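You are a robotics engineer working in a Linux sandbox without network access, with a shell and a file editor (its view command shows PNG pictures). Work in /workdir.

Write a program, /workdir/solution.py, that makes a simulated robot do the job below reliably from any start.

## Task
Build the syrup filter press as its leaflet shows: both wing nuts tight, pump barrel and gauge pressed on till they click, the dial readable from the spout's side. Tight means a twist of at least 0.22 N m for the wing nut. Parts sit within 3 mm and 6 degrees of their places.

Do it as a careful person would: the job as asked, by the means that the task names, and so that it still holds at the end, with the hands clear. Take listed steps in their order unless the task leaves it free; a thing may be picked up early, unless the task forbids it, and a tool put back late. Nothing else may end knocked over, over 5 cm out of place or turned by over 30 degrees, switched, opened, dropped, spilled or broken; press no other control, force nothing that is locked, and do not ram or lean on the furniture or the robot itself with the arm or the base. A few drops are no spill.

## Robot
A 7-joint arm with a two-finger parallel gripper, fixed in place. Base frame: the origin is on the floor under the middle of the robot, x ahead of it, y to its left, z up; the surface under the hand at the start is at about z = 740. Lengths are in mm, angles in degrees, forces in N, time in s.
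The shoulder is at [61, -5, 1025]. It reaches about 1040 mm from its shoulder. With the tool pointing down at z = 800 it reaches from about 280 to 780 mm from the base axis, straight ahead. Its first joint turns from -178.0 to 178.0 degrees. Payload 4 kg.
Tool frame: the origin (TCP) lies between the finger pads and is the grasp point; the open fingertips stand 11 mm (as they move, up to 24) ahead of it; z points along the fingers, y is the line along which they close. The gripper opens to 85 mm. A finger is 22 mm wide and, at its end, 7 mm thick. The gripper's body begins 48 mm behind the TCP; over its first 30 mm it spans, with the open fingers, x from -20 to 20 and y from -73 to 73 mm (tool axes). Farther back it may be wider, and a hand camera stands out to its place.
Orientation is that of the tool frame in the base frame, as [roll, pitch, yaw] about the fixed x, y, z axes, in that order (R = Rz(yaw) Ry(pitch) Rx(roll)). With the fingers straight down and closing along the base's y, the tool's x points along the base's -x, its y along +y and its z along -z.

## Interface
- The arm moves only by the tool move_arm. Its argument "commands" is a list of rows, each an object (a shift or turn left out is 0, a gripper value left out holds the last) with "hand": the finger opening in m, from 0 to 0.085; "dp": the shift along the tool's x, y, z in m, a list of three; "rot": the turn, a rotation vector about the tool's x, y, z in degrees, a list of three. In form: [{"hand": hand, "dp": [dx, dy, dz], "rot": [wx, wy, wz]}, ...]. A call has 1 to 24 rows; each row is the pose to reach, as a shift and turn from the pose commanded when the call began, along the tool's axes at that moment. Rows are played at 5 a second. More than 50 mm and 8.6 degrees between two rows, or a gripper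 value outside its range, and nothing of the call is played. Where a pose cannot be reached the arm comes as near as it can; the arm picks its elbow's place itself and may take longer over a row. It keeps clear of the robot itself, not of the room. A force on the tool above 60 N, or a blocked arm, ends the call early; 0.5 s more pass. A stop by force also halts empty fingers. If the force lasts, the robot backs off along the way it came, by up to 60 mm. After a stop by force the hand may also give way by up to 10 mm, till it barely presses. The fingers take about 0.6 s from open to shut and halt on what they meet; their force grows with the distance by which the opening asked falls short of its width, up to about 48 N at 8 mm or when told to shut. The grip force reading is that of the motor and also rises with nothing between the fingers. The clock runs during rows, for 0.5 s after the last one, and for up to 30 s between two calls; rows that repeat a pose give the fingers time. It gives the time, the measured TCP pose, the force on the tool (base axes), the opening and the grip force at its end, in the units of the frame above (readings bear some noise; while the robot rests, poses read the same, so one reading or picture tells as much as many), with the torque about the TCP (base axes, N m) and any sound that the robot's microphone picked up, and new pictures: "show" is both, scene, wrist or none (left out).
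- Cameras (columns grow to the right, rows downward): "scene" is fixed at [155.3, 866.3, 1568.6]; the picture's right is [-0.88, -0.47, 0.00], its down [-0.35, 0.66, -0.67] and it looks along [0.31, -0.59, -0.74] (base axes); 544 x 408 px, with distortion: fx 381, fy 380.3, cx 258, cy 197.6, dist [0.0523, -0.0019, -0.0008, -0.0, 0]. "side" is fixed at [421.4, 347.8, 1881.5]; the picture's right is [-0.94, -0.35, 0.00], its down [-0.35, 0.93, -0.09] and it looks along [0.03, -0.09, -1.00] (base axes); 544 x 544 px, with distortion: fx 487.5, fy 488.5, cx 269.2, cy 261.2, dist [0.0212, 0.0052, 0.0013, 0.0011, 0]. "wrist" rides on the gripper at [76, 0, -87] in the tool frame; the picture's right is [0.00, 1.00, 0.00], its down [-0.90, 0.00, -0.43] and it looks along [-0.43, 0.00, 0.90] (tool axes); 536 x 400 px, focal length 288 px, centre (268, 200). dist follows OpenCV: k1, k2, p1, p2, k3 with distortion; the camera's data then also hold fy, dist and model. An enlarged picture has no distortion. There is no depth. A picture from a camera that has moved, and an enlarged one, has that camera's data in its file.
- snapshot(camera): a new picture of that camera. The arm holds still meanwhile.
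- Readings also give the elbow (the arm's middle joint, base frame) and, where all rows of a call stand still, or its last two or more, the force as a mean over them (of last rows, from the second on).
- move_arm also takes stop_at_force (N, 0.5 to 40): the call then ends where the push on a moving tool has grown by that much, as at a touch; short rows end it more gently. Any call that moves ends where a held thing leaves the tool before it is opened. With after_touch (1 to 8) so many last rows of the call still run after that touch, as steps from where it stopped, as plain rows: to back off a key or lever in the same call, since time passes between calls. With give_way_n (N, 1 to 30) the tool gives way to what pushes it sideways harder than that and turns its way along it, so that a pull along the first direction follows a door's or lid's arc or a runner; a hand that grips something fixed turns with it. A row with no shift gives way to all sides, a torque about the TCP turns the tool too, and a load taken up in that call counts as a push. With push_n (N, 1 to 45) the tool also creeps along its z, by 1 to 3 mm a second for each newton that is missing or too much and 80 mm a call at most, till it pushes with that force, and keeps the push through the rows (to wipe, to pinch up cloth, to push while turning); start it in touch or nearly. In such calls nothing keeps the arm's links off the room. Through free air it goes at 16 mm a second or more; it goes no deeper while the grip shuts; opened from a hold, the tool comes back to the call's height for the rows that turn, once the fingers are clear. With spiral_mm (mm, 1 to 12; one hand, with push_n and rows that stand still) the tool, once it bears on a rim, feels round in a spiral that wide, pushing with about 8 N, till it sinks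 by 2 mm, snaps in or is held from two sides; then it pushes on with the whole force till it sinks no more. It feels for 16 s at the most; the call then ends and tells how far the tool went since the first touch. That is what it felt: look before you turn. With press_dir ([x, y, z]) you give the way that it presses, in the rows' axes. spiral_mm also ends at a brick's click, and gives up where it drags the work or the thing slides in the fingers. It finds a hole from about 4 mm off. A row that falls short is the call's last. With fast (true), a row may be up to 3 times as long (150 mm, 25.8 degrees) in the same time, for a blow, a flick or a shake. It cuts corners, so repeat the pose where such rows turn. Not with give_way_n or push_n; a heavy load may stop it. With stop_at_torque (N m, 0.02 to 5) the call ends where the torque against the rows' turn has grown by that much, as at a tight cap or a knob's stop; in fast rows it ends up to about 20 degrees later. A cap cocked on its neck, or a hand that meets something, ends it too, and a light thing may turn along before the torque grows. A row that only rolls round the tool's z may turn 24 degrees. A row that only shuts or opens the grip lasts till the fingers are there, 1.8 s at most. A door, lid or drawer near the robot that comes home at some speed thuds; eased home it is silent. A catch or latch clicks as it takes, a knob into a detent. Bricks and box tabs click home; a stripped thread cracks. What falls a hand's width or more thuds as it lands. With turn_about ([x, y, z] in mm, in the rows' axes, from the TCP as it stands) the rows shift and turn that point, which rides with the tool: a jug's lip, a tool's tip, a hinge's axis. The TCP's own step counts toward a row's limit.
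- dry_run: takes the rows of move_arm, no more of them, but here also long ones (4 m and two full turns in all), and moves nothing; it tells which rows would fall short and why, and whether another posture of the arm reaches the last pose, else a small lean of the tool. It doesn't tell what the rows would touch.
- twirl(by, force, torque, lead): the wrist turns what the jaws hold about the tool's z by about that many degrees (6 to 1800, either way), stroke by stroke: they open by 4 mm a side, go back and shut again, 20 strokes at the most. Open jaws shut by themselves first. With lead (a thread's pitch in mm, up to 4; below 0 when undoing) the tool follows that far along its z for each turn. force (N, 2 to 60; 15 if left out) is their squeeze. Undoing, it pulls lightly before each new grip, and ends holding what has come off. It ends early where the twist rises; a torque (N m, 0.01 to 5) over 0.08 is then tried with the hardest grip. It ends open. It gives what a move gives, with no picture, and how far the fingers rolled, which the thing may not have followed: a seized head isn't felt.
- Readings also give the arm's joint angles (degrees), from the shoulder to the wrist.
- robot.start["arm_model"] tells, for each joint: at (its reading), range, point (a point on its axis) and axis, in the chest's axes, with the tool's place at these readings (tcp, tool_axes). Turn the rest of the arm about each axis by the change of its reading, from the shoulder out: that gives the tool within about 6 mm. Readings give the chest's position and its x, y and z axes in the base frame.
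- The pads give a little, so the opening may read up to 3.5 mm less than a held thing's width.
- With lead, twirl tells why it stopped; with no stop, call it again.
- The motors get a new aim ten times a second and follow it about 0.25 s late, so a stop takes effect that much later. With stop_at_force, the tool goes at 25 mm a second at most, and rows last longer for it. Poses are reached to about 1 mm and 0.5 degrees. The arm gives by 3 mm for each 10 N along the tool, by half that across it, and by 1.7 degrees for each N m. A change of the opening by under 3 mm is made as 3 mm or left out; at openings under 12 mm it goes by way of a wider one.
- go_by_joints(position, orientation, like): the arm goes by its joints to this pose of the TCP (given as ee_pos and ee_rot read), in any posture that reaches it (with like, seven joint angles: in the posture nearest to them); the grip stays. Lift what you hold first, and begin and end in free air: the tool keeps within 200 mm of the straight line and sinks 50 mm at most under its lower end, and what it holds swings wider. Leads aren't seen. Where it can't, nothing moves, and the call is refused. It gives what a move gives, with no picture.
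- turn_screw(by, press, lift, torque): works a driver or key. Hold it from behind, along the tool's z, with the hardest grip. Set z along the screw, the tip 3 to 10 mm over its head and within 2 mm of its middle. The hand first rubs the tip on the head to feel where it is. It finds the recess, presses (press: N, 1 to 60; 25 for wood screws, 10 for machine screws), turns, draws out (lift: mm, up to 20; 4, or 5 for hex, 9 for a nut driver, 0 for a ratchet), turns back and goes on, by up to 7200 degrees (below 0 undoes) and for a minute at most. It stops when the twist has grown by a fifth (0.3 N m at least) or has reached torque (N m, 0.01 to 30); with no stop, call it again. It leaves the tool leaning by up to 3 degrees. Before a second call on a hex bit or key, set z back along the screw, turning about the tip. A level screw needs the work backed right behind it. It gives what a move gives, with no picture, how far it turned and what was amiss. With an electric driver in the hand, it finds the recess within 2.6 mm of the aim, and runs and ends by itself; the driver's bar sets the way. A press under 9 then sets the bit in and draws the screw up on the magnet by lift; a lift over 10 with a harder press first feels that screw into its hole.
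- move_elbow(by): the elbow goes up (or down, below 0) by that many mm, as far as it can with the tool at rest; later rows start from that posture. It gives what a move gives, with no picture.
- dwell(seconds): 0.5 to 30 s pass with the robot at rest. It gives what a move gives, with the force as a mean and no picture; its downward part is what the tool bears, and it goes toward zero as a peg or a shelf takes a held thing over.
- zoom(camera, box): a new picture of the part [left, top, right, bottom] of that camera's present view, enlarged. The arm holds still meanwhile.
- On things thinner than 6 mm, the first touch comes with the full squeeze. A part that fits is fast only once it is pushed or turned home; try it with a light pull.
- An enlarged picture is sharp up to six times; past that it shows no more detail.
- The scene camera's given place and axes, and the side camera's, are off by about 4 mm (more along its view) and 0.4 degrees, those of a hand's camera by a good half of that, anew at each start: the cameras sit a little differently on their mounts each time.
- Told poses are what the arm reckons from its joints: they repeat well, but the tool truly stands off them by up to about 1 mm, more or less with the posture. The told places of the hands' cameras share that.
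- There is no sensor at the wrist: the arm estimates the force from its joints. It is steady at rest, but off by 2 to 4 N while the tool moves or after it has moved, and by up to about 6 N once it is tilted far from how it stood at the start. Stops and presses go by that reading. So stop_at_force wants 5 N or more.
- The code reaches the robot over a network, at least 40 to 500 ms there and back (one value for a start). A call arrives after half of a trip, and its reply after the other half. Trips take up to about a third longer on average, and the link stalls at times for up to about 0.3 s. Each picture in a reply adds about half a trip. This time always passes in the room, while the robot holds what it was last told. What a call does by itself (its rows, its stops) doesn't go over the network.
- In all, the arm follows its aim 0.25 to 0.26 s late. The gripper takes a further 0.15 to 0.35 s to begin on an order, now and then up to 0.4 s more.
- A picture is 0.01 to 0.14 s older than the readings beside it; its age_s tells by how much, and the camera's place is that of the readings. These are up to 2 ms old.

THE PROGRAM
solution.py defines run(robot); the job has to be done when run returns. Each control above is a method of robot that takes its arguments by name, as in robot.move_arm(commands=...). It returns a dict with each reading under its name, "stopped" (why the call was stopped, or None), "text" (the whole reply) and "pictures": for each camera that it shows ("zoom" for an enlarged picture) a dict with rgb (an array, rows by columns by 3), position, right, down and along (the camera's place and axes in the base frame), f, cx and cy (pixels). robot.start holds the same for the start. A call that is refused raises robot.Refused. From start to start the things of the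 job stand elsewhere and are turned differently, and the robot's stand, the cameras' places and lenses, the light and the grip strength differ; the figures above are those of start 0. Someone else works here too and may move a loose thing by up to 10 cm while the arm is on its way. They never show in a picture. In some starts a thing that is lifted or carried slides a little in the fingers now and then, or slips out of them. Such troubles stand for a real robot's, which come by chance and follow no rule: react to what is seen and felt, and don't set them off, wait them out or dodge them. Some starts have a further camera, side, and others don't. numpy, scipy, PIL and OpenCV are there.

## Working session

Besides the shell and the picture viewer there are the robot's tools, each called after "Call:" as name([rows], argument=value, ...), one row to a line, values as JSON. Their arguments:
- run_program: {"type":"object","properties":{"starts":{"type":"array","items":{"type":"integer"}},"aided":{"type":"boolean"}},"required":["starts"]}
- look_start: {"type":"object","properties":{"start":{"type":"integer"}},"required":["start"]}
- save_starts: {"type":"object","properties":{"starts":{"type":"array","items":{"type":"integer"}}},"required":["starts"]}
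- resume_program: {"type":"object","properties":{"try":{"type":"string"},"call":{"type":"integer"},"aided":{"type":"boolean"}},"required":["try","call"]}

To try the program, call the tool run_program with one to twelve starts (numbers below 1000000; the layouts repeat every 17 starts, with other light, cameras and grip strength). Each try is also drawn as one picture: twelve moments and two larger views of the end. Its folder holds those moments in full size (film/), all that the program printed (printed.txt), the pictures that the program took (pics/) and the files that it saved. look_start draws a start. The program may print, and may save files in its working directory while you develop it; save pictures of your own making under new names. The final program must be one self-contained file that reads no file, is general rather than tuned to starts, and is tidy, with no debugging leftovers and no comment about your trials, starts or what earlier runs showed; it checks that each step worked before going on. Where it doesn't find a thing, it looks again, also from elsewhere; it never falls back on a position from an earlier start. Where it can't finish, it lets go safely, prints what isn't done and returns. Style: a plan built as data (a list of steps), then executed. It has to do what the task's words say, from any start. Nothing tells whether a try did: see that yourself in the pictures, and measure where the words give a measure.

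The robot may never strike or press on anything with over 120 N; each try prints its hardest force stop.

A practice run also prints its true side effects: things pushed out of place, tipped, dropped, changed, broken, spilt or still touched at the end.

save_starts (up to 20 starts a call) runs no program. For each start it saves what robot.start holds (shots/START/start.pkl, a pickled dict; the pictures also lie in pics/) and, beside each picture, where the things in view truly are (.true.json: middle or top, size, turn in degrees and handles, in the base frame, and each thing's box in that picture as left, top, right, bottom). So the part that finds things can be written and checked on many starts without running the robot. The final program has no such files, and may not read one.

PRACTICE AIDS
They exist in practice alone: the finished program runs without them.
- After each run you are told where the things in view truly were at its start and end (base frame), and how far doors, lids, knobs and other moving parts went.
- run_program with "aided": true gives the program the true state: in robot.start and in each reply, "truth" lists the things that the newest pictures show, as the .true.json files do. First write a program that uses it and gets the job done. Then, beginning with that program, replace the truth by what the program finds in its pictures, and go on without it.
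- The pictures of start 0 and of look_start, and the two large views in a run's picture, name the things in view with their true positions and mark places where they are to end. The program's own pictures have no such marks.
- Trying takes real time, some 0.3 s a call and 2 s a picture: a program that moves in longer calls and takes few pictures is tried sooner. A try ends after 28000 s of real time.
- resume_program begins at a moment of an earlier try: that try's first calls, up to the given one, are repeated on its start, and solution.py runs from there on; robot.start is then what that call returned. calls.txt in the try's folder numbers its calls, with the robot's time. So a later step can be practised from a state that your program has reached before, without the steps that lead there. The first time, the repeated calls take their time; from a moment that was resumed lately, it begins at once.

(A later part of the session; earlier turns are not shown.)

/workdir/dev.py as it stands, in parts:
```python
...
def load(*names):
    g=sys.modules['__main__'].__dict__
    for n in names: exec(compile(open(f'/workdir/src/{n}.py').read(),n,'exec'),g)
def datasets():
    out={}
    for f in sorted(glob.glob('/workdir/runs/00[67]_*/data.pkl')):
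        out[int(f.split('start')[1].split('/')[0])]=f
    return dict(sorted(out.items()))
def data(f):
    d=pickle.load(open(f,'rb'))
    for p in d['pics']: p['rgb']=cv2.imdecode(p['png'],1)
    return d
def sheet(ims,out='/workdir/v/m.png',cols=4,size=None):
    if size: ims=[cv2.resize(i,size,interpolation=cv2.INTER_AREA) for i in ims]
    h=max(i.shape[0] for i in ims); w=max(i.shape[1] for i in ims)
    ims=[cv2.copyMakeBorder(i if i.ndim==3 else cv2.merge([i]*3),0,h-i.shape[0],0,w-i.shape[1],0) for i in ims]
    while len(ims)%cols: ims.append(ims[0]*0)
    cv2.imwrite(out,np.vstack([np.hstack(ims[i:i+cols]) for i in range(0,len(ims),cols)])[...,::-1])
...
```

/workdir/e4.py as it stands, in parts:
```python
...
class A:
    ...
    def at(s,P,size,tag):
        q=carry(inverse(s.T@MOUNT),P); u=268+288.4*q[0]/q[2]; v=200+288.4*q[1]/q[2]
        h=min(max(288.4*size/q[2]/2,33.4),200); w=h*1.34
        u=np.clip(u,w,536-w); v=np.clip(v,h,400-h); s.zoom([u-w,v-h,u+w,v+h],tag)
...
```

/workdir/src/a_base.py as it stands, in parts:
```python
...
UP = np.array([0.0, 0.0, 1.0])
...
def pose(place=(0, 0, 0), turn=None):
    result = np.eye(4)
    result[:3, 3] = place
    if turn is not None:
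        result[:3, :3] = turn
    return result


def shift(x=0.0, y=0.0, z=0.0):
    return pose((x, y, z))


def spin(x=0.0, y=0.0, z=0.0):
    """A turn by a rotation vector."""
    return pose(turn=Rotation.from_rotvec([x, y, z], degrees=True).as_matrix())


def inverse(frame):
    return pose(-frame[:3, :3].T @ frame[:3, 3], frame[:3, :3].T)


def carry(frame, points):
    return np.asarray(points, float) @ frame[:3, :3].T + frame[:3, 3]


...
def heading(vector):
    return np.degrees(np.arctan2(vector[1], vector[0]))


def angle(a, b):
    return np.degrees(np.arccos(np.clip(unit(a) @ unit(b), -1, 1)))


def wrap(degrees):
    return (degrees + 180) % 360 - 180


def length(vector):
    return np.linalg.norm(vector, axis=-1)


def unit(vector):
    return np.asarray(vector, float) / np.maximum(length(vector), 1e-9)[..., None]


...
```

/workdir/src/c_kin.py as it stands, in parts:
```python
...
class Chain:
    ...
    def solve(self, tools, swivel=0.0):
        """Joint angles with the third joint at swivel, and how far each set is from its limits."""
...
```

View /workdir/v/m.png

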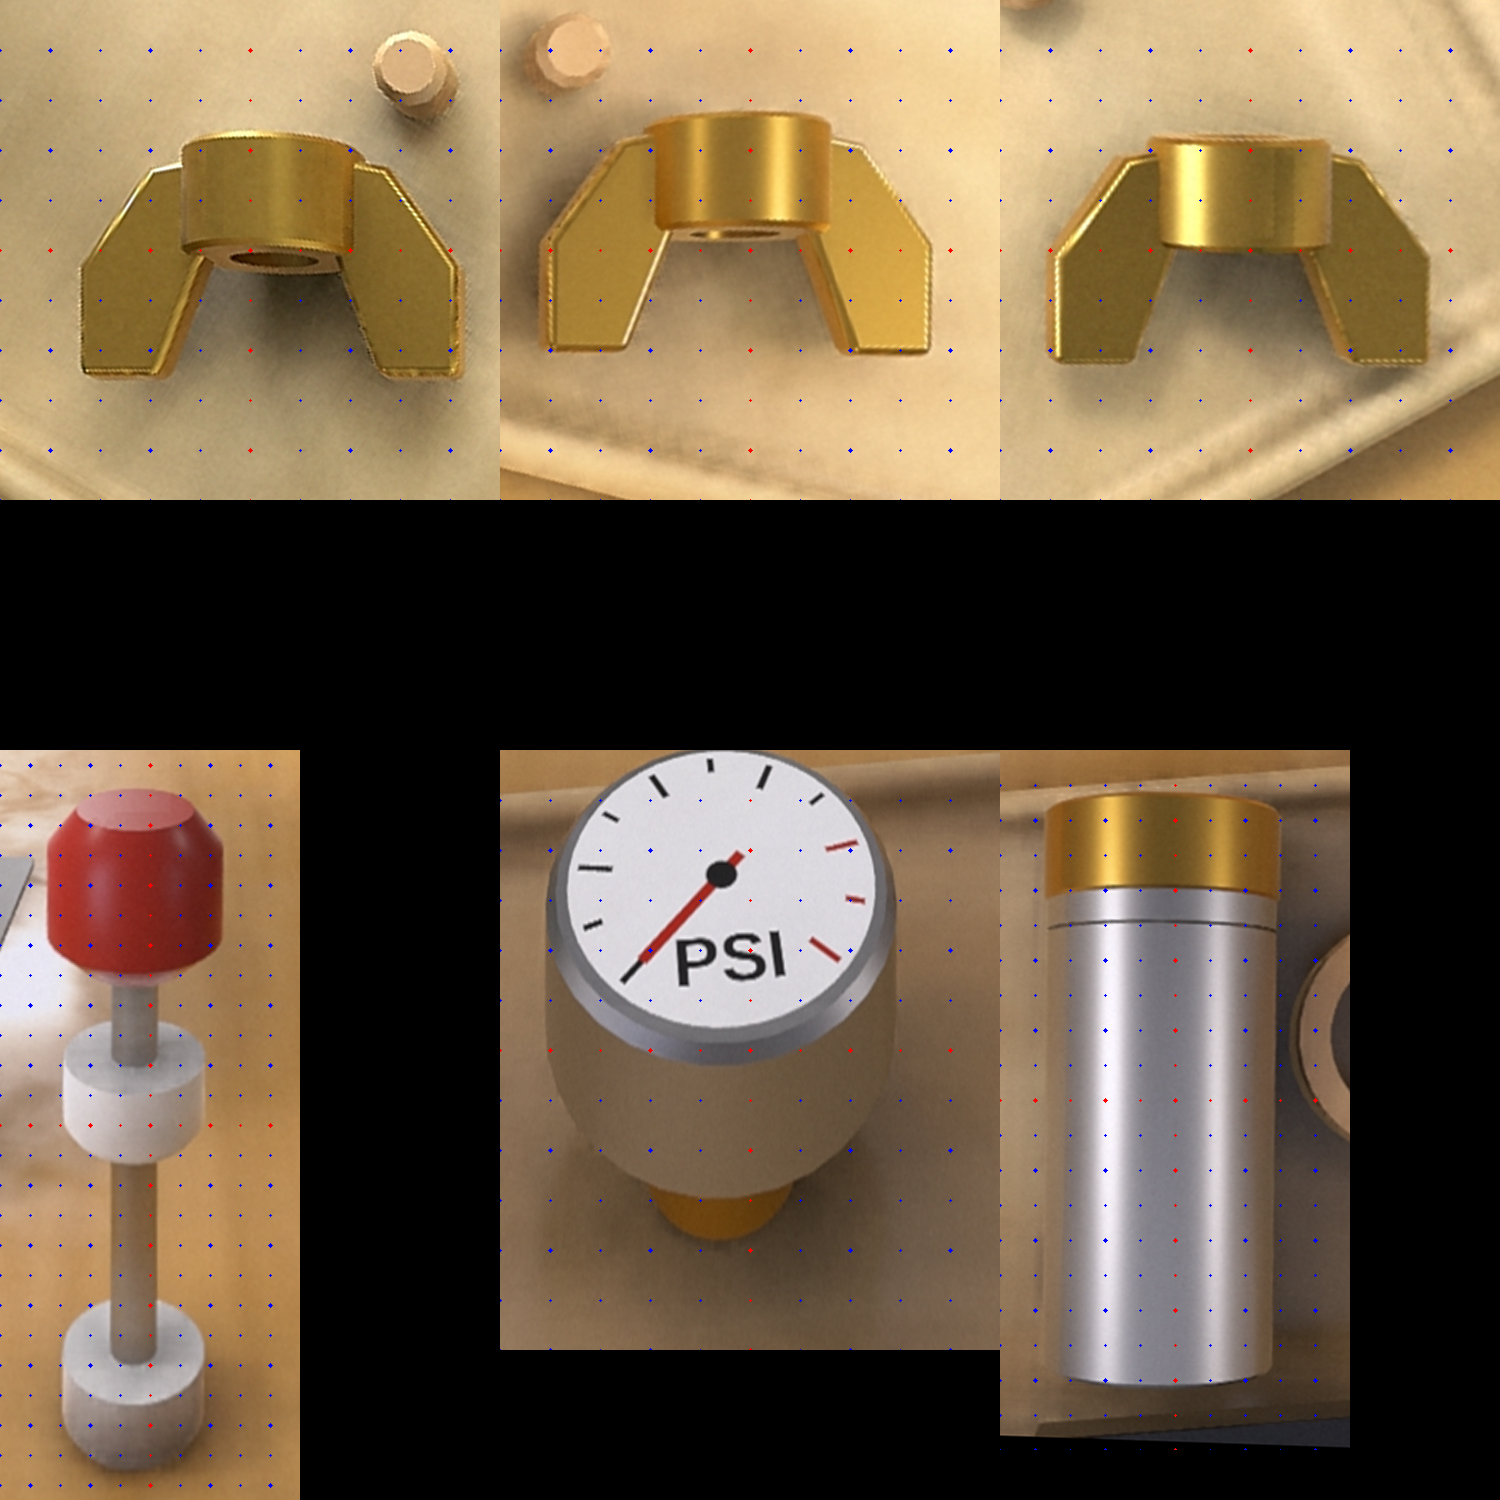

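```bash
cd /workdir && cat > src/b_shapes.py <<'E'


# ---------------------------------------------------------------- shapes

def ring(radius, z, at=(0, 0), count=None):
    turns = np.linspace(0, 2 * np.pi, count or int(np.clip(4 * radius, 20, 56)), endpoint=False)
    return np.c_[at[0] + radius * np.cos(turns), at[1] + radius * np.sin(turns), np.full(len(turns), z)]


def block(xs, ys, zs):
    return np.array([(x, y, z) for x in xs for y in ys for z in zs], float)


def turned(profile, at=(0, 0)):
    """Corners of a round body from its (radius, z) profile."""
    count = len(ring(max(radius for radius, _ in profile), 0))
    return np.vstack([ring(radius, z, at, count) for radius, z in profile])


def spread_along(a, b, spacing):
    count = max(1, round(length(b - a) / spacing))
    return a + (np.arange(count)[:, None] + 0.5) / count * (b - a)


class Solid:
    """A convex body of one colour."""

    def __init__(self, colour, corners):
        self.colour, self.corners = colour, np.asarray(corners, float)
        self.hull = ConvexHull(self.corners)
        self.planes = np.unique(self.hull.equations.round(4), axis=0)

    def edges(self, spacing):
        """Rows of: a point on an edge, the edge's direction, and the normals of its two faces."""
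        normals = self.hull.equations[:, :3]
        for face, (corners, neighbours) in enumerate(zip(self.hull.simplices, self.hull.neighbors)):
            for opposite, other in enumerate(neighbours):
                if other > face and normals[face] @ normals[other] < 0.99999:
                    a, b = self.corners[np.delete(corners, opposite)]
                    for point in spread_along(a, b, spacing):
                        yield np.r_[point, unit(b - a), normals[face], normals[other]]

    def skin(self, spacing):
        """Points all over the surface."""
        found = []
        for a, b, c in self.corners[self.hull.simplices]:
            count = int(max(length(b - a), length(c - a), length(c - b)) / spacing) + 1
            u, v = np.mgrid[:count + 1, :count + 1].reshape(2, -1, 1) / count
            found.append((a + u * (b - a) + v * (c - a))[(u + v)[:, 0] < 1.001])
        found = np.vstack(found)
        return found[np.unique(np.round(found / spacing * 1.5), axis=0, return_index=True)[1]]

    def hides(self, eye, points, slack):
        """Which of the points lie behind this body (grown by slack) as seen from the eye."""
        start = self.planes[:, :3] @ eye + self.planes[:, 3] - slack
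        rate = (points - eye) @ self.planes[:, :3].T + 1e-9
        crossing = -start / rate
        enter = np.where(rate < 0, crossing, 0).max(1)
        return enter < np.where(rate > 0, crossing, 1).min(1).clip(max=1)


class Shape:
    """Convex bodies, with marks on their level faces: (colour, closed outline, +1 on top or -1 below)."""

    def __init__(self, solids, marks=(), spacing=1.5):
        self.solids, self.marks = [Solid(*solid) for solid in solids], marks
        rows = [row for solid in self.solids for row in solid.edges(spacing)]
        for _, outline, side in marks:
            for a, b in zip(outline, np.roll(outline, 1, 0)):
                rows += [np.r_[point, unit(b - a), side * UP, side * UP] for point in spread_along(a, b, spacing)]
        self.edges = np.array(rows).reshape(-1, 4, 3)
        facing = (self.edges[:, 2] * self.edges[:, 3]).sum(1)
        self.sharp = (facing < 0.85) | (facing > 0.999999)
        self.corners = np.vstack([solid.corners for solid in self.solids])
        self.middle = (self.corners.min(0) + self.corners.max(0)) / 2
        self.radius = length(self.corners - self.middle).max()
        self.skin = np.vstack([solid.skin(np.clip(self.radius / 10, 3, 15)) for solid in self.solids])

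    def hides(self, eye, points, slack):
        return np.any([solid.hides(eye, points, slack) for solid in self.solids], axis=0)

    def outline(self, eye):
        """Points and directions of the edges that show from the eye."""
        points, directions = self.edges[:, 0], self.edges[:, 1]
        faces = np.einsum("nij,nj->ni", self.edges[:, 2:], unit(eye - points))
        shown = (faces.max(1) > 0) & (self.sharp | (faces.min(1) <= 0))
        shown[shown] = ~self.hides(eye, points[shown], -0.15)
        return points[shown], directions[shown]


# Each part's frame has its origin under its middle and z up, as it sits in the finished press.
# The stand's x points to the spout's end, and the spout is on its -y side.
ROD_X, ROD_TOP, BLOCK_TOP, NIPPLE_X = 65.0, 138.0, 50.0, 22.0
PLATE_WIDTH = 58.0
THICKNESS = {"pad": 5.0, "frame": 12.0, "waffle": 12.0, "head": 12.0}


def plate(kind, colour, solids=(), window=None):
    top = THICKNESS[kind]
    marks = []
    for z, side in ((top, 1), (0, -1)):
        marks += [(None, ring(5.25, z, (x, 0)), side) for x in (-ROD_X, ROD_X)]
        if window:
            marks.append(("wood", block(*window, [z])[[0, 1, 3, 2]], side))
    return Shape([(colour, block((-77.5, 77.5), (-29, 29), (0, top))), *solids], marks, 2.5)


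def wing(side):
    profile = [(7, 1), (11, 2), (19, 12), (19, 23), (11, 23), (7, 11)]
    return [(side * x, y, z) for x, z in profile for y in (-2.4, 2.4)]


SHAPES = {
    "stand": Shape([("green", block((-90, 90), (-55, 55), (0, 10))),
                    ("green", block((-77.5, 77.5), (-29, 29), (10, BLOCK_TOP))),
                    *[(None, turned([(4, BLOCK_TOP), (4, ROD_TOP - 2), (3, ROD_TOP)], (x, 0))) for x in (-ROD_X, ROD_X)],
                    ("brass", carry(shift(45, 0, 35) @ spin(x=90), turned([(4, 29), (4, 53)])))], spacing=2.5),
    "pad": plate("pad", "white"),
    "frame": plate("frame", "grey", window=((-48, 48), (-20, 20))),
    "waffle": plate("waffle", "black"),
    "head": plate("head", "green", [("brass", turned([(4.5, 12), (4.5, 25), (3, 27)], (NIPPLE_X, 0))),
                                    ("brass", turned([(7, 12), (7, 22), (5.5, 24)], (-NIPPLE_X, 0)))]),
    "nut": Shape([("brass", turned([(9, 0), (9, 11)])), ("brass", wing(1)), ("brass", wing(-1))],
                 [(None, ring(4.1, 11), 1), (None, ring(4.1, 0), -1)], 1.0),
    "gauge": Shape([("brass", turned([(8, 0), (8, 12)])), (None, turned([(18, 12), (18, 27.5), (17, 29)]))],
                   [("white", ring(15.8, 29), 1)]),
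    "barrel": Shape([("brass", turned([(16.75, 0), (16.75, 12)])), ("grey", turned([(16.25, 12), (16.25, 80)]))],
                    [("black", ring(12.5, 80), 1)]),
    "plunger": Shape([("grey", turned([(11.8, 0), (11.8, 12)])), (None, turned([(4, 12), (4, 78)])),
                      ("grey", turned([(11.8, 50), (11.8, 60)])),
                      ("red", turned([(10, 77), (15, 82), (15, 98), (10, 104)]))]),
}
E
cat > src/d_pic.py <<'E'


# ---------------------------------------------------------------- pictures

class Picture:
    """A picture of the hand camera, with the camera's pose and whatever stood in its way."""

    def __init__(self, data, correction=np.eye(4), screens=()):
        self.rgb, self.f = data["rgb"], data["f"]
        self.centre = np.array([data["cx"], data["cy"]]) - 0.5
        axes = np.transpose([data["right"], data["down"], data["along"]])
        self.told = pose(data["position"], Rotation.from_matrix(axes).as_matrix())
        self.camera = self.told @ correction
        self.screens = list(screens)
        red, green, blue = cv2.split(cv2.GaussianBlur(self.rgb.astype(np.float32), (0, 0), 0.8))
        total = red + green + blue + 60
        self.tones = cv2.merge([np.log(total), 4 * (red - green) / total, 2 * (red + green - 2 * blue) / total])

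    def project(self, points):
        local = carry(inverse(self.camera), points)
        return self.centre + self.f * local[..., :2] / np.maximum(local[..., 2:], 1), local[..., 2]

    def shows(self, points):
        """Which points are inside the picture and not behind the hand or what it holds."""
        pixels, _ = self.project(points)
        shown = np.all((pixels > 3) & (pixels < np.array(self.rgb.shape[1::-1]) - 4), axis=1)
        for shape, frame, slack in self.screens:
            back = inverse(frame)
            shown[shown] = ~shape.hides(carry(back, self.camera[:3, 3]), carry(back, points[shown]), slack)
        return shown


def sample(image, pixels):
    pixels = pixels.astype(np.float32)
    return cv2.remap(image, pixels[..., 0], pixels[..., 1], cv2.INTER_LINEAR, borderMode=cv2.BORDER_REPLICATE)


# ---------------------------------------------------------------- fitting a shape to the edges in pictures

def nudge(step):
    return pose(step[:3]) @ spin(*step[3:])


def search_lines(shape, frame, picture, offsets):
    """Across each visible edge point: the point, the way across, and the strength of the edges met."""
    points, directions = shape.outline(carry(inverse(frame), picture.camera[:3, 3]))
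    points, directions = carry(frame, points), directions @ frame[:3, :3].T
    sight = unit(points - picture.camera[:3, 3])
    across = np.cross(sight, directions)
    usable = picture.shows(points) & (length(across) > 0.25)
    if not usable.any():
        return np.zeros((0, 3)), np.zeros((0, 3)), np.zeros((0, len(offsets)))
    points, across, sight = points[usable], unit(across[usable]), sight[usable]
    pixels, depth = picture.project(points[:, None] + offsets[:, None] * across[:, None])
    tangent = unit(picture.project(points + np.cross(across, sight))[0] - picture.project(points)[0])[:, None]
    normal = tangent[..., ::-1] * [1, -1]
    change = sum(sample(picture.tones, pixels + along * tangent + normal)
                 - sample(picture.tones, pixels + along * tangent - normal) for along in (-1.5, 0, 1.5)) / 3
    strength = length(change)
    peak = np.zeros(strength.shape, bool)
    peak[:, 1:-1] = (strength[:, 1:-1] >= strength[:, :-2]) & (strength[:, 1:-1] > strength[:, 2:])
    return points, across, peak * (strength ** 2 / (strength ** 2 + 0.08 ** 2))


def nearest_peaks(strength, offsets, width):
    """For each place on each line: the edge that draws it most, and how strongly."""
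    order = np.argsort(-strength, axis=1)[:, :8]
    places, weights = offsets[order], np.take_along_axis(strength, order, 1)
    pull = weights[:, None] * np.exp(-0.5 * ((offsets[:, None] - places[:, None]) / width) ** 2)
    best = pull.argmax(2)
    return np.take_along_axis(places, best, 1), pull.max(2)


def fit(shape, guess, pictures, doubt, axes=np.eye(4), reach=6.0):
    """The pose near guess whose edges best meet those in the pictures, and the share of edges met.

    doubt is how far the guess may be off: three shifts and three turns in the given axes.
    """
    doubt = np.maximum(doubt, 1e-3)
    pivot = pose(carry(guess, shape.middle), axes[:3, :3])
    random = np.random.default_rng(0)
    moved, frame, quality = np.zeros(6), guess, 0.0
    fine = max(0.25, 0.7 * min(length(pivot[:3, 3] - picture.camera[:3, 3]) / picture.f for picture in pictures))
    for span, starts, scatter in ((reach, 60, 1.0), (reach / 2, 30, 0.4), (5 * fine, 1, 0), (4 * fine, 1, 0)):
        span = max(span, 4 * fine)
        offsets = np.linspace(-span, span, 81)
        points, across, strength = map(np.vstack, zip(*[search_lines(shape, frame, p, offsets) for p in pictures]))
        if len(points) < 15:
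            return frame, 0.0
        levers = points - pivot[:3, 3] - axes[:3, :3] @ moved[:3]
        slopes = np.hstack([across @ axes[:3, :3], np.radians(np.cross(levers, across) @ axes[:3, :3])])
        steps = random.normal(size=(starts, 6)) * doubt * scatter
        steps[0] = 0
        lines = np.arange(len(points))
        for width in np.geomspace(max(span / 5, fine), max(span / 20, fine), 3):
            places, pull = nearest_peaks(strength, offsets, width)
            stiffness = 8 * (width / doubt) ** 2
            for _ in range(5):
                spot = np.clip(np.rint((steps @ slopes.T + span) * 40 / span).astype(int), 0, 80)
                weights = pull[lines, spot]
                normal = (weights[:, None] * slopes.T) @ slopes + np.diag(stiffness)
                aim = (weights * places[lines, spot]) @ slopes - stiffness * moved
                steps = np.linalg.solve(normal, aim[..., None])[..., 0]
        best = np.argmax(weights.sum(1) - 4 * (((moved + steps) / doubt) ** 2).sum(1))
        moved, quality = moved + steps[best], weights[best].mean()
        frame = pivot @ nudge(moved) @ inverse(pivot) @ guess
    return frame, quality
E
cat >> dev.py <<'E'
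NAMES={'filter press stand':'stand','filter pad':'pad','open frame':'frame','waffle plate':'waffle','head plate':'head','wing nut':'nut','pressure gauge':'gauge','pump barrel':'barrel','pump plunger':'plunger','filter press leaflet':'leaflet','press plate tray':'tray','filter pad tray':'tray'}
def G(): return sys.modules['__main__']
def truepose(t):
    g=G(); k=NAMES[t['name']]
    R=g.spin(z=t['yaw'])@g.spin(x=90 if t['tilt']>60 else 0)
    return g.pose(t['centre'])@R@g.pose(-g.SHAPES[k].middle)
def overlay(pic,items,crop=None,scale=1):
    g=G(); im=cv2.resize(pic.rgb,None,fx=scale,fy=scale,interpolation=cv2.INTER_CUBIC); allp=[]
    for shape,frame,col in items:
        pts,_=shape.outline(g.carry(g.inverse(frame),pic.camera[:3,3])); pts=g.carry(frame,pts); pts=pts[pic.shows(pts)]
        px=(pic.project(pts)[0]+.5)*scale-.5; allp.append(px)
        for u,v in px: cv2.circle(im,(int(round(u*8)),int(round(v*8))),5,col,-1,cv2.LINE_AA,3)
    if crop:
        px=np.vstack(allp)
        if len(px):
            a=np.maximum(px.min(0)-crop,0).astype(int); b=(px.max(0)+crop).astype(int); im=im[a[1]:b[1],a[0]:b[0]]
    return im
E
cat > t_fit.py <<'E'
from dev import *
load('a_base','b_shapes','c_kin','d_pic')
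want=sys.argv[1].split(','); ims=[]; fits={}
for st,f in datasets().items():
    d=data(f)
    for i,p in enumerate(d['pics']):
        if isinstance(p['tag'],str): continue
        k=NAMES.get(p['tag'][0])
        if k not in want: continue
        t=[t for t in d['truth'] if t['centre']==p['tag'][1]][0]
        g=truepose(t); pic=Picture(p); t0=time.time()
        tilt=8 if k in('frame','waffle','nut') else 1
        T,q=fit(SHAPES[k],g,[pic],[3,3,3,tilt,tilt,3],reach=8)
        fits[st,i]=(k,T)
        print(st,k,'q %.2f'%q,(carry(T,SHAPES[k].middle)-t['centre']).round(1),'yaw %.1f'%wrap(heading(T[:3,0])-t['yaw']),'tilt %.1f'%angle(T[:3,2],UP),t['tilt'],'%.2fs'%(time.time()-t0)) if len(sys.argv)>2 else None
        ims.append((q,overlay(pic,[(SHAPES[k],T,(255,0,255))],15,2),k))
out=[]
for k in want:
    l=sorted([x for x in ims if x[2]==k],key=lambda x:x[0]); print(k,np.array([x[0] for x in l]))
    out+=[l[len(l)//2][1]]
sheet(out,cols=5)
pickle.dump(fits,open('fits.pkl','wb'))
E
python3 t_fit.py stand,pad,frame,waffle,head,nut,gauge,barrel,plunger
```

```text
stand [0.5  0.51 0.52 0.55 0.55 0.56 0.56 0.57 0.59 0.59 0.59 0.6  0.6  0.63 0.66 0.67 0.67 0.68 0.69 0.69 0.7  0.7  0.7  0.71 0.71 0.71 0.71 0.71 0.72 0.72 0.73 0.73 0.73
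 0.73 0.74 0.74 0.74]
pad [0.76 0.77 0.77 0.77 0.78 0.78 0.78 0.79 0.79 0.79 0.79 0.79 0.8  0.8  0.8  0.81 0.81 0.81 0.82 0.82 0.82 0.82 0.83 0.83 0.84 0.85]
frame [0.6  0.65 0.66 0.68 0.68 0.71 0.71 0.71 0.71 0.72 0.72 0.73 0.73 0.73 0.74 0.74 0.74 0.74 0.75 0.75 0.75 0.75 0.76 0.76 0.77 0.8 ]
waffle [0.73 0.74 0.75 0.75 0.75 0.75 0.75 0.75 0.75 0.76 0.76 0.77 0.79]
head [0.57 0.6  0.61 0.61 0.62 0.62 0.62 0.63 0.63 0.65 0.65 0.68 0.68]
nut [0.55 0.64 0.64 0.67 0.69 0.69 0.7  0.7  0.71 0.71 0.71 0.72 0.72 0.72 0.72 0.73 0.73 0.74 0.74 0.75 0.75 0.75 0.76 0.77 0.79 0.79]
gauge [0.63 0.69 0.7  0.71 0.72 0.72 0.73 0.73 0.73 0.73 0.73 0.75 0.77]
barrel [0.54 0.55 0.58 0.59 0.6  0.6  0.61 0.63 0.63 0.64 0.66 0.68 0.71]
plunger [0.51 0.58 0.59 0.6  0.6  0.61 0.62 0.62 0.63 0.63 0.63 0.64 0.66]
```

View /workdir/v/m.png

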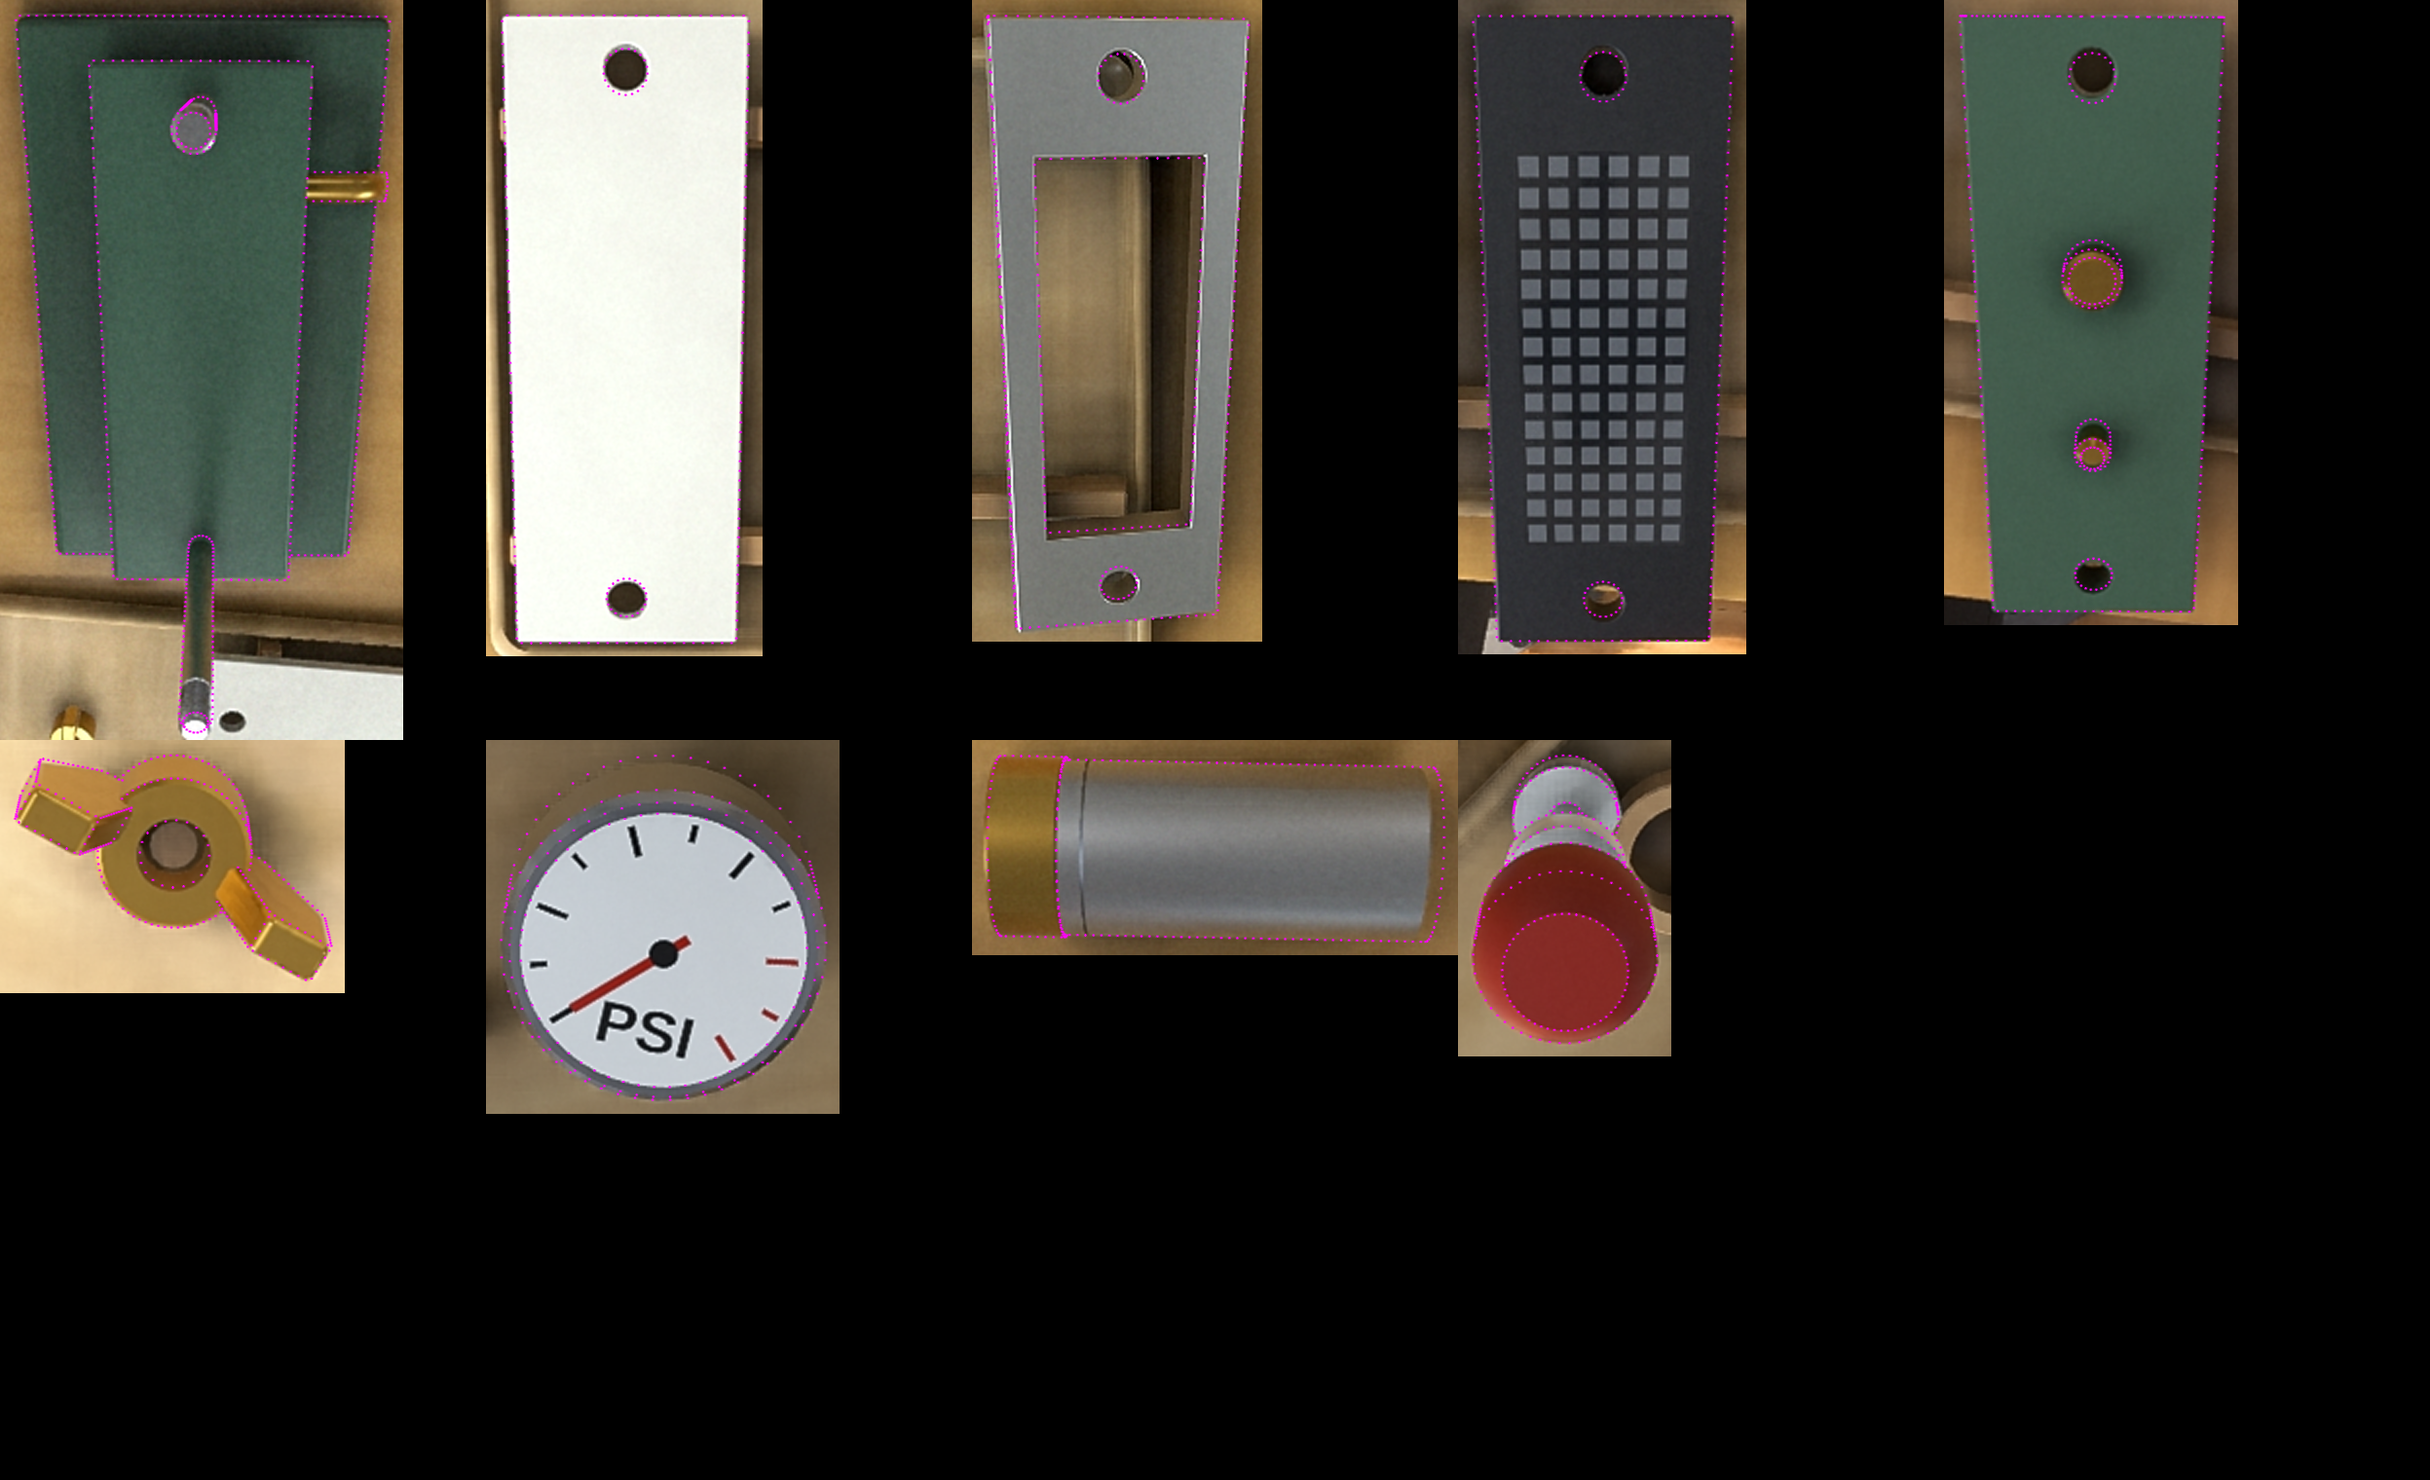

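```bash
cd /workdir && cat > t_shape.py <<'E'
from dev import *
load('a_base','b_shapes','c_kin','d_pic')
fits=pickle.load(open('fits.pkl','rb'))
def pl(P,top,solids=(),window=None):
    marks=[]
    for z,side in ((top,1),(0,-1)):
        marks+=[(None,ring(P['hr'],z,(x,0)),side) for x in(-P['hx'],P['hx'])]
        if window: marks.append(('wood',block(*window,[z])[[0,1,3,2]],side))
    return Shape([(None,block((-P['L'],P['L']),(-P['W'],P['W']),(0,top))),*solids],marks,2.5)
M={
'pad':(dict(hr=5.25,hx=66,W=29,T=5),lambda P:pl({**P,'L':77.5},P['T'])),
'frame':(dict(hr=5.25,hx=66,W=29,wx=49,wy=20),lambda P:pl({**P,'L':77.5},12,window=((-P['wx'],P['wx']),(-P['wy'],P['wy'])))),
'head':(dict(hr=5.25,hx=66,W=29,x1=22,r1=4.5,c1=3,x2=22,r2=7,c2=5.5,h2=24),lambda P:pl({**P,'L':77.5},12,[(None,turned([(P['r1'],12),(P['r1'],25.5),(P['c1'],27)],(P['x1'],0))),(None,turned([(P['r2'],12),(P['r2'],P['h2']-1.5),(P['c2'],P['h2'])],(-P['x2'],0)))])),
'stand':(dict(bx=90,by=55,bz=10,L=77.5,W=29,rx=66,rr=4,rc=3,top=138,sx=45,sr=4),lambda P:Shape([(None,block((-P['bx'],P['bx']),(-P['by'],P['by']),(0,P['bz']))),(None,block((-P['L'],P['L']),(-P['W'],P['W']),(P['bz'],50))),*[(None,turned([(P['rr'],50),(P['rr'],P['top']-1.5),(P['rc'],P['top'])],(x,0))) for x in(-P['rx'],P['rx'])],(None,carry(shift(P['sx'],0,35)@spin(x=90),turned([(P['sr'],29),(P['sr'],53)])))],spacing=2.5)),
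'nut':(dict(r=9,h=11,hr=4.1,t=2.4,x1=11,z1=2,z2=12,x3=11,x4=7,W=19,H=23),lambda P:Shape([(None,turned([(P['r'],0),(P['r'],P['h'])]))]+[(None,[(s*x,y,z) for x,z in [(7,1),(P['x1'],P['z1']),(P['W'],P['z2']),(P['W'],P['H']),(P['x3'],P['H']),(P['x4'],11)] for y in(-P['t'],P['t'])]) for s in(1,-1)],[(None,ring(P['hr'],P['h']),1),(None,ring(P['hr'],0),-1)],1.)),
'gauge':(dict(z0=12,z1=27.5,c=17,d=15.8),lambda P:Shape([(None,turned([(8,0),(8,P['z0'])])),(None,turned([(18,P['z0']),(18,P['z1']),(P['c'],29)]))],[(None,ring(P['d'],29),1)])),
'barrel':(dict(r0=16.75,h=12,r=16.25,b=12.5),lambda P:Shape([(None,turned([(P['r0'],0),(P['r0'],P['h'])])),(None,turned([(P['r'],P['h']),(P['r'],80)]))],[(None,ring(P['b'],80),1)])),
'plunger':(dict(r=11.8,h=12,a=50,b=60,k0=82,k1=98,t=10),lambda P:Shape([(None,turned([(P['r'],0),(P['r'],P['h'])])),(None,turned([(4,P['h']),(4,78)])),(None,turned([(P['r'],P['a']),(P['r'],P['b'])])),(None,turned([(10,77),(15,P['k0']),(15,P['k1']),(P['t'],104)]))])),
}
D={st:data(f) for st,f in datasets().items()}
Shape_skin=Solid.skin; Solid.skin=lambda s,x:s.corners
for k in sys.argv[1].split(','):
    items=[(Picture(D[st]['pics'][i]),T) for (st,i),(kk,T) in fits.items() if kk==k][::(3 if k=='stand' else 1)][:14]
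    P,build=M[k]
    def score(P,update=False):
        S=build(P); qs=[]
        for j,(pic,T) in enumerate(items):
            T2,q=fit(S,T,[pic],[1,1,1.5,1,1,1],reach=2); qs.append(q)
            if update: items[j]=(pic,T2)
        return np.mean(qs)
    best=score(P,True); b0=best
    for step in (1,.5,.25):
        for n in P:
            for sg in (1,-1):
                imp=False
                while True:
                    Q={**P,n:P[n]+sg*step}; s=score(Q)
                    if s>best+.001: P,best,imp=Q,s,True
                    else: break
                if imp: break
        best=score(P,True)
    print(k,'%.2f -> %.2f'%(b0,best),P,flush=True)
E
export OMP_NUM_THREADS=1 OPENBLAS_NUM_THREADS=1; (timeout 560 python3 t_shape.py pad,frame,head,gauge,barrel > /tmp/s1 2>&1 & timeout 560 python3 t_shape.py stand,nut,plunger > /tmp/s2 2>&1; wait); cat /tmp/s1 /tmp/s2
```

```text
pad 0.84 -> 0.91 {'hr': 4.75, 'hx': 66, 'W': 29.25, 'T': 5.75}
frame 0.80 -> 0.85 {'hr': 5.0, 'hx': 66, 'W': 29.25, 'wx': 49, 'wy': 20}
head 0.64 -> 0.83 {'hr': 4.75, 'hx': 66.5, 'W': 29, 'x1': 23.75, 'r1': 2.5, 'c1': 3, 'x2': 21, 'r2': 7, 'c2': 4.5, 'h2': 22.0}
gauge 0.72 -> 0.81 {'z0': 15.5, 'z1': 27.5, 'c': 15.75, 'd': 15.8}
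barrel 0.62 -> 0.70 {'r0': 16.25, 'h': 12.75, 'r': 16.5, 'b': 12.5}
stand 0.70 -> 0.74 {'bx': 90.25, 'by': 55, 'bz': 9, 'L': 76.25, 'W': 29, 'rx': 66.25, 'rr': 4, 'rc': 4, 'top': 136.75, 'sx': 45.5, 'sr': 4}
nut 0.71 -> 0.75 {'r': 9, 'h': 11, 'hr': 4.35, 't': 2.15, 'x1': 11.75, 'z1': 2, 'z2': 12.5, 'x3': 11.25, 'x4': 6.75, 'W': 19, 'H': 23}
plunger 0.61 -> 0.75 {'r': 12.3, 'h': 9.5, 'a': 51.0, 'b': 61.25, 'k0': 83, 'k1': 97.5, 't': 10}
```

```bash
cd /workdir && python3 - <<'E'
s=open('src/b_shapes.py').read()
s=s.replace("ROD_X, ROD_TOP, BLOCK_TOP, NIPPLE_X = 65.0,","ROD_X, ROD_TOP, BLOCK_TOP, NIPPLE_X = 66.0,").replace("ring(5.25, z","ring(5, z").replace("((-48, 48), (-20, 20))","((-49, 49), (-20, 20))")
s=s.replace("[(7, 1), (11, 2), (19, 12), (19, 23), (11, 23), (7, 11)]","[(7, 1), (11.5, 2), (19, 12.3), (19, 23), (11.2, 23), (6.8, 11)]").replace("(-2.4, 2.4)","(-2.25, 2.25)").replace("ring(4.1,","ring(4.3,")
s=s.replace("turned([(8, 0), (8, 12)])), (None, turned([(18, 12), (18, 27.5), (17, 29)]))]","turned([(8, 0), (8, 15)])), (None, turned([(18, 15), (18, 27.5), (16.5, 29)]))]")
s=s.replace("[(16.75, 0), (16.75, 12)])), (\"grey\", turned([(16.25, 12), (16.25, 80)","[(16.5, 0), (16.5, 12.5)])), (\"grey\", turned([(16.3, 12.5), (16.3, 80)")
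s=s.replace("turned([(11.8, 0), (11.8, 12)])), (None, turned([(4, 12), (4, 78)]))","turned([(12, 0), (12, 10)])), (None, turned([(4, 10), (4, 78)]))").replace("[(11.8, 50), (11.8, 60)]","[(12, 51), (12, 61)]").replace("(15, 82), (15, 98)","(15, 83), (15, 98)")
open('src/b_shapes.py','w').write(s)
E
cat > t_cal.py <<'E'
from dev import *
load('a_base','b_shapes','c_kin','d_pic')
from scipy.optimize import least_squares
def matches(S,T,pic):
    off=np.linspace(-1.2,1.2,81); pts,ac,st=search_lines(S,T,pic,off)
    w=st*np.exp(-.5*(off/.4)**2); j=w.argmax(1); ok=w.max(1)>.3
    q=pts+off[j][:,None]*ac
    B=inverse(pic.camera)
    return carry(inverse(T),pts[ok]),carry(B,q[ok]),ac[ok]@B[:3,:3].T
cal={}
for st,f in datasets().items():
    d=data(f); t=[t for t in d['truth'] if 'stand' in t['name']][0]; g=truepose(t); S=SHAPES['stand']
    pics=[Picture(p) for p in d['pics'] if p['tag'][0]==t['name']]
    if len(pics)<3: continue
    Ts=[fit(S,g,[p],[3,3,3,.7,.7,2],reach=8)[0] for p in pics]
    Ms=[matches(S,T,p) for T,p in zip(Ts,pics)]
    def res(x):
        T=g@nudge(x[:6]); C=nudge(x[6:]); r=[]
        for (m,q,n),p in zip(Ms,pics):
            r.append(((carry(inverse(p.told@C)@T,m)-q)*n).sum(1)/.5)
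        return np.concatenate(r+[x[6:]/[2,2,3,.25,.25,.25],x[2:5]/[.5,.1,.1]])
    o=least_squares(res,np.zeros(12),loss='soft_l1'); cal[st]=nudge(o.x[6:])
    T=g@nudge(o.x[:6])
    ind=[(inverse(T)@fit(S,T,[Picture(p,cal[st])],[1,1,1,.3,.3,1],reach=2)[0]) for p in d['pics'] if p['tag'][0]==t['name']]
    print(st,'stand',o.x[:6],'cam',o.x[6:],'rms %.2f'%(np.sqrt(np.mean(o.fun**2))*.5),'per-view',np.abs([carry(i,[0,0,138]) -[0,0,138] for i in ind]).max(0))
pickle.dump(cal,open('cal.pkl','wb'))
ims=[]
for st in (1,8,14):
    d=data(datasets()[st]); ims+=[p['rgb'] for p in d['pics'] if p['tag']=='finger']
sheet(ims[:4],cols=2)
E
python3 t_cal.py
```

```text
0 stand [ 1.2   0.9   0.03 -0.11 -0.05 -0.16] cam [-1.35  1.2  -3.69  0.23 -0.16 -0.04] rms 0.26 per-view [0.04 0.03 0.31]
1 stand [ 2.02 -0.59  0.15 -0.02 -0.02  0.79] cam [ 1.77 -1.21 -3.99  0.31 -0.06 -0.36] rms 0.25 per-view [0.1  0.05 0.11]
6 stand [ 0.97  1.52 -0.04 -0.03 -0.04 -0.44] cam [-0.09  0.23 -0.14 -0.14  0.18  0.1 ] rms 0.23 per-view [0.16 0.13 0.04]
7 stand [-1.62 -0.51  0.13 -0.08  0.02  0.1 ] cam [ 1.39  0.67  2.67 -0.    0.07 -0.02] rms 0.22 per-view [0.12 0.02 0.31]
8 stand [-1.26  0.78  0.11  0.06  0.02  0.28] cam [ 3.3   1.57 -0.33  0.29  0.28  0.  ] rms 0.25 per-view [0.24 0.05 0.1 ]
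9 stand [-1.53  1.04 -0.02  0.   -0.15 -2.21] cam [ 4.82 -0.05 -2.83  0.01 -1.17  2.25] rms 0.34 per-view [0.15 0.01 0.48]
10 stand [-0.62  1.29  0.1   0.03  0.02  0.01] cam [-1.21  1.56 -0.16  0.07  0.05  0.13] rms 0.25 per-view [0.28 0.11 0.14]
11 stand [-0.38 -0.84  0.03  0.05  0.08  0.01] cam [-0.33  0.94  4.31  0.07 -0.23  0.03] rms 0.25 per-view [0.16 0.05 0.22]
13 stand [ 2.96 -0.08  0.13 -0.07 -0.16 -0.33] cam [-0.4  -1.29  2.13  0.    0.16  0.11] rms 0.24 per-view [0.08 0.08 0.21]
14 stand [ 2.25 -0.43 -0.12 -0.02 -0.14  0.29] cam [-0.11 -1.62 -3.54  0.05 -0.06 -0.09] rms 0.26 per-view [0.31 0.17 0.41]
15 stand [-0.23  0.14  0.2  -0.05 -0.19  0.03] cam [ 3.27  0.11 -0.46  0.14 -0.   -0.06] rms 0.24 per-view [0.53 0.12 0.46]
```

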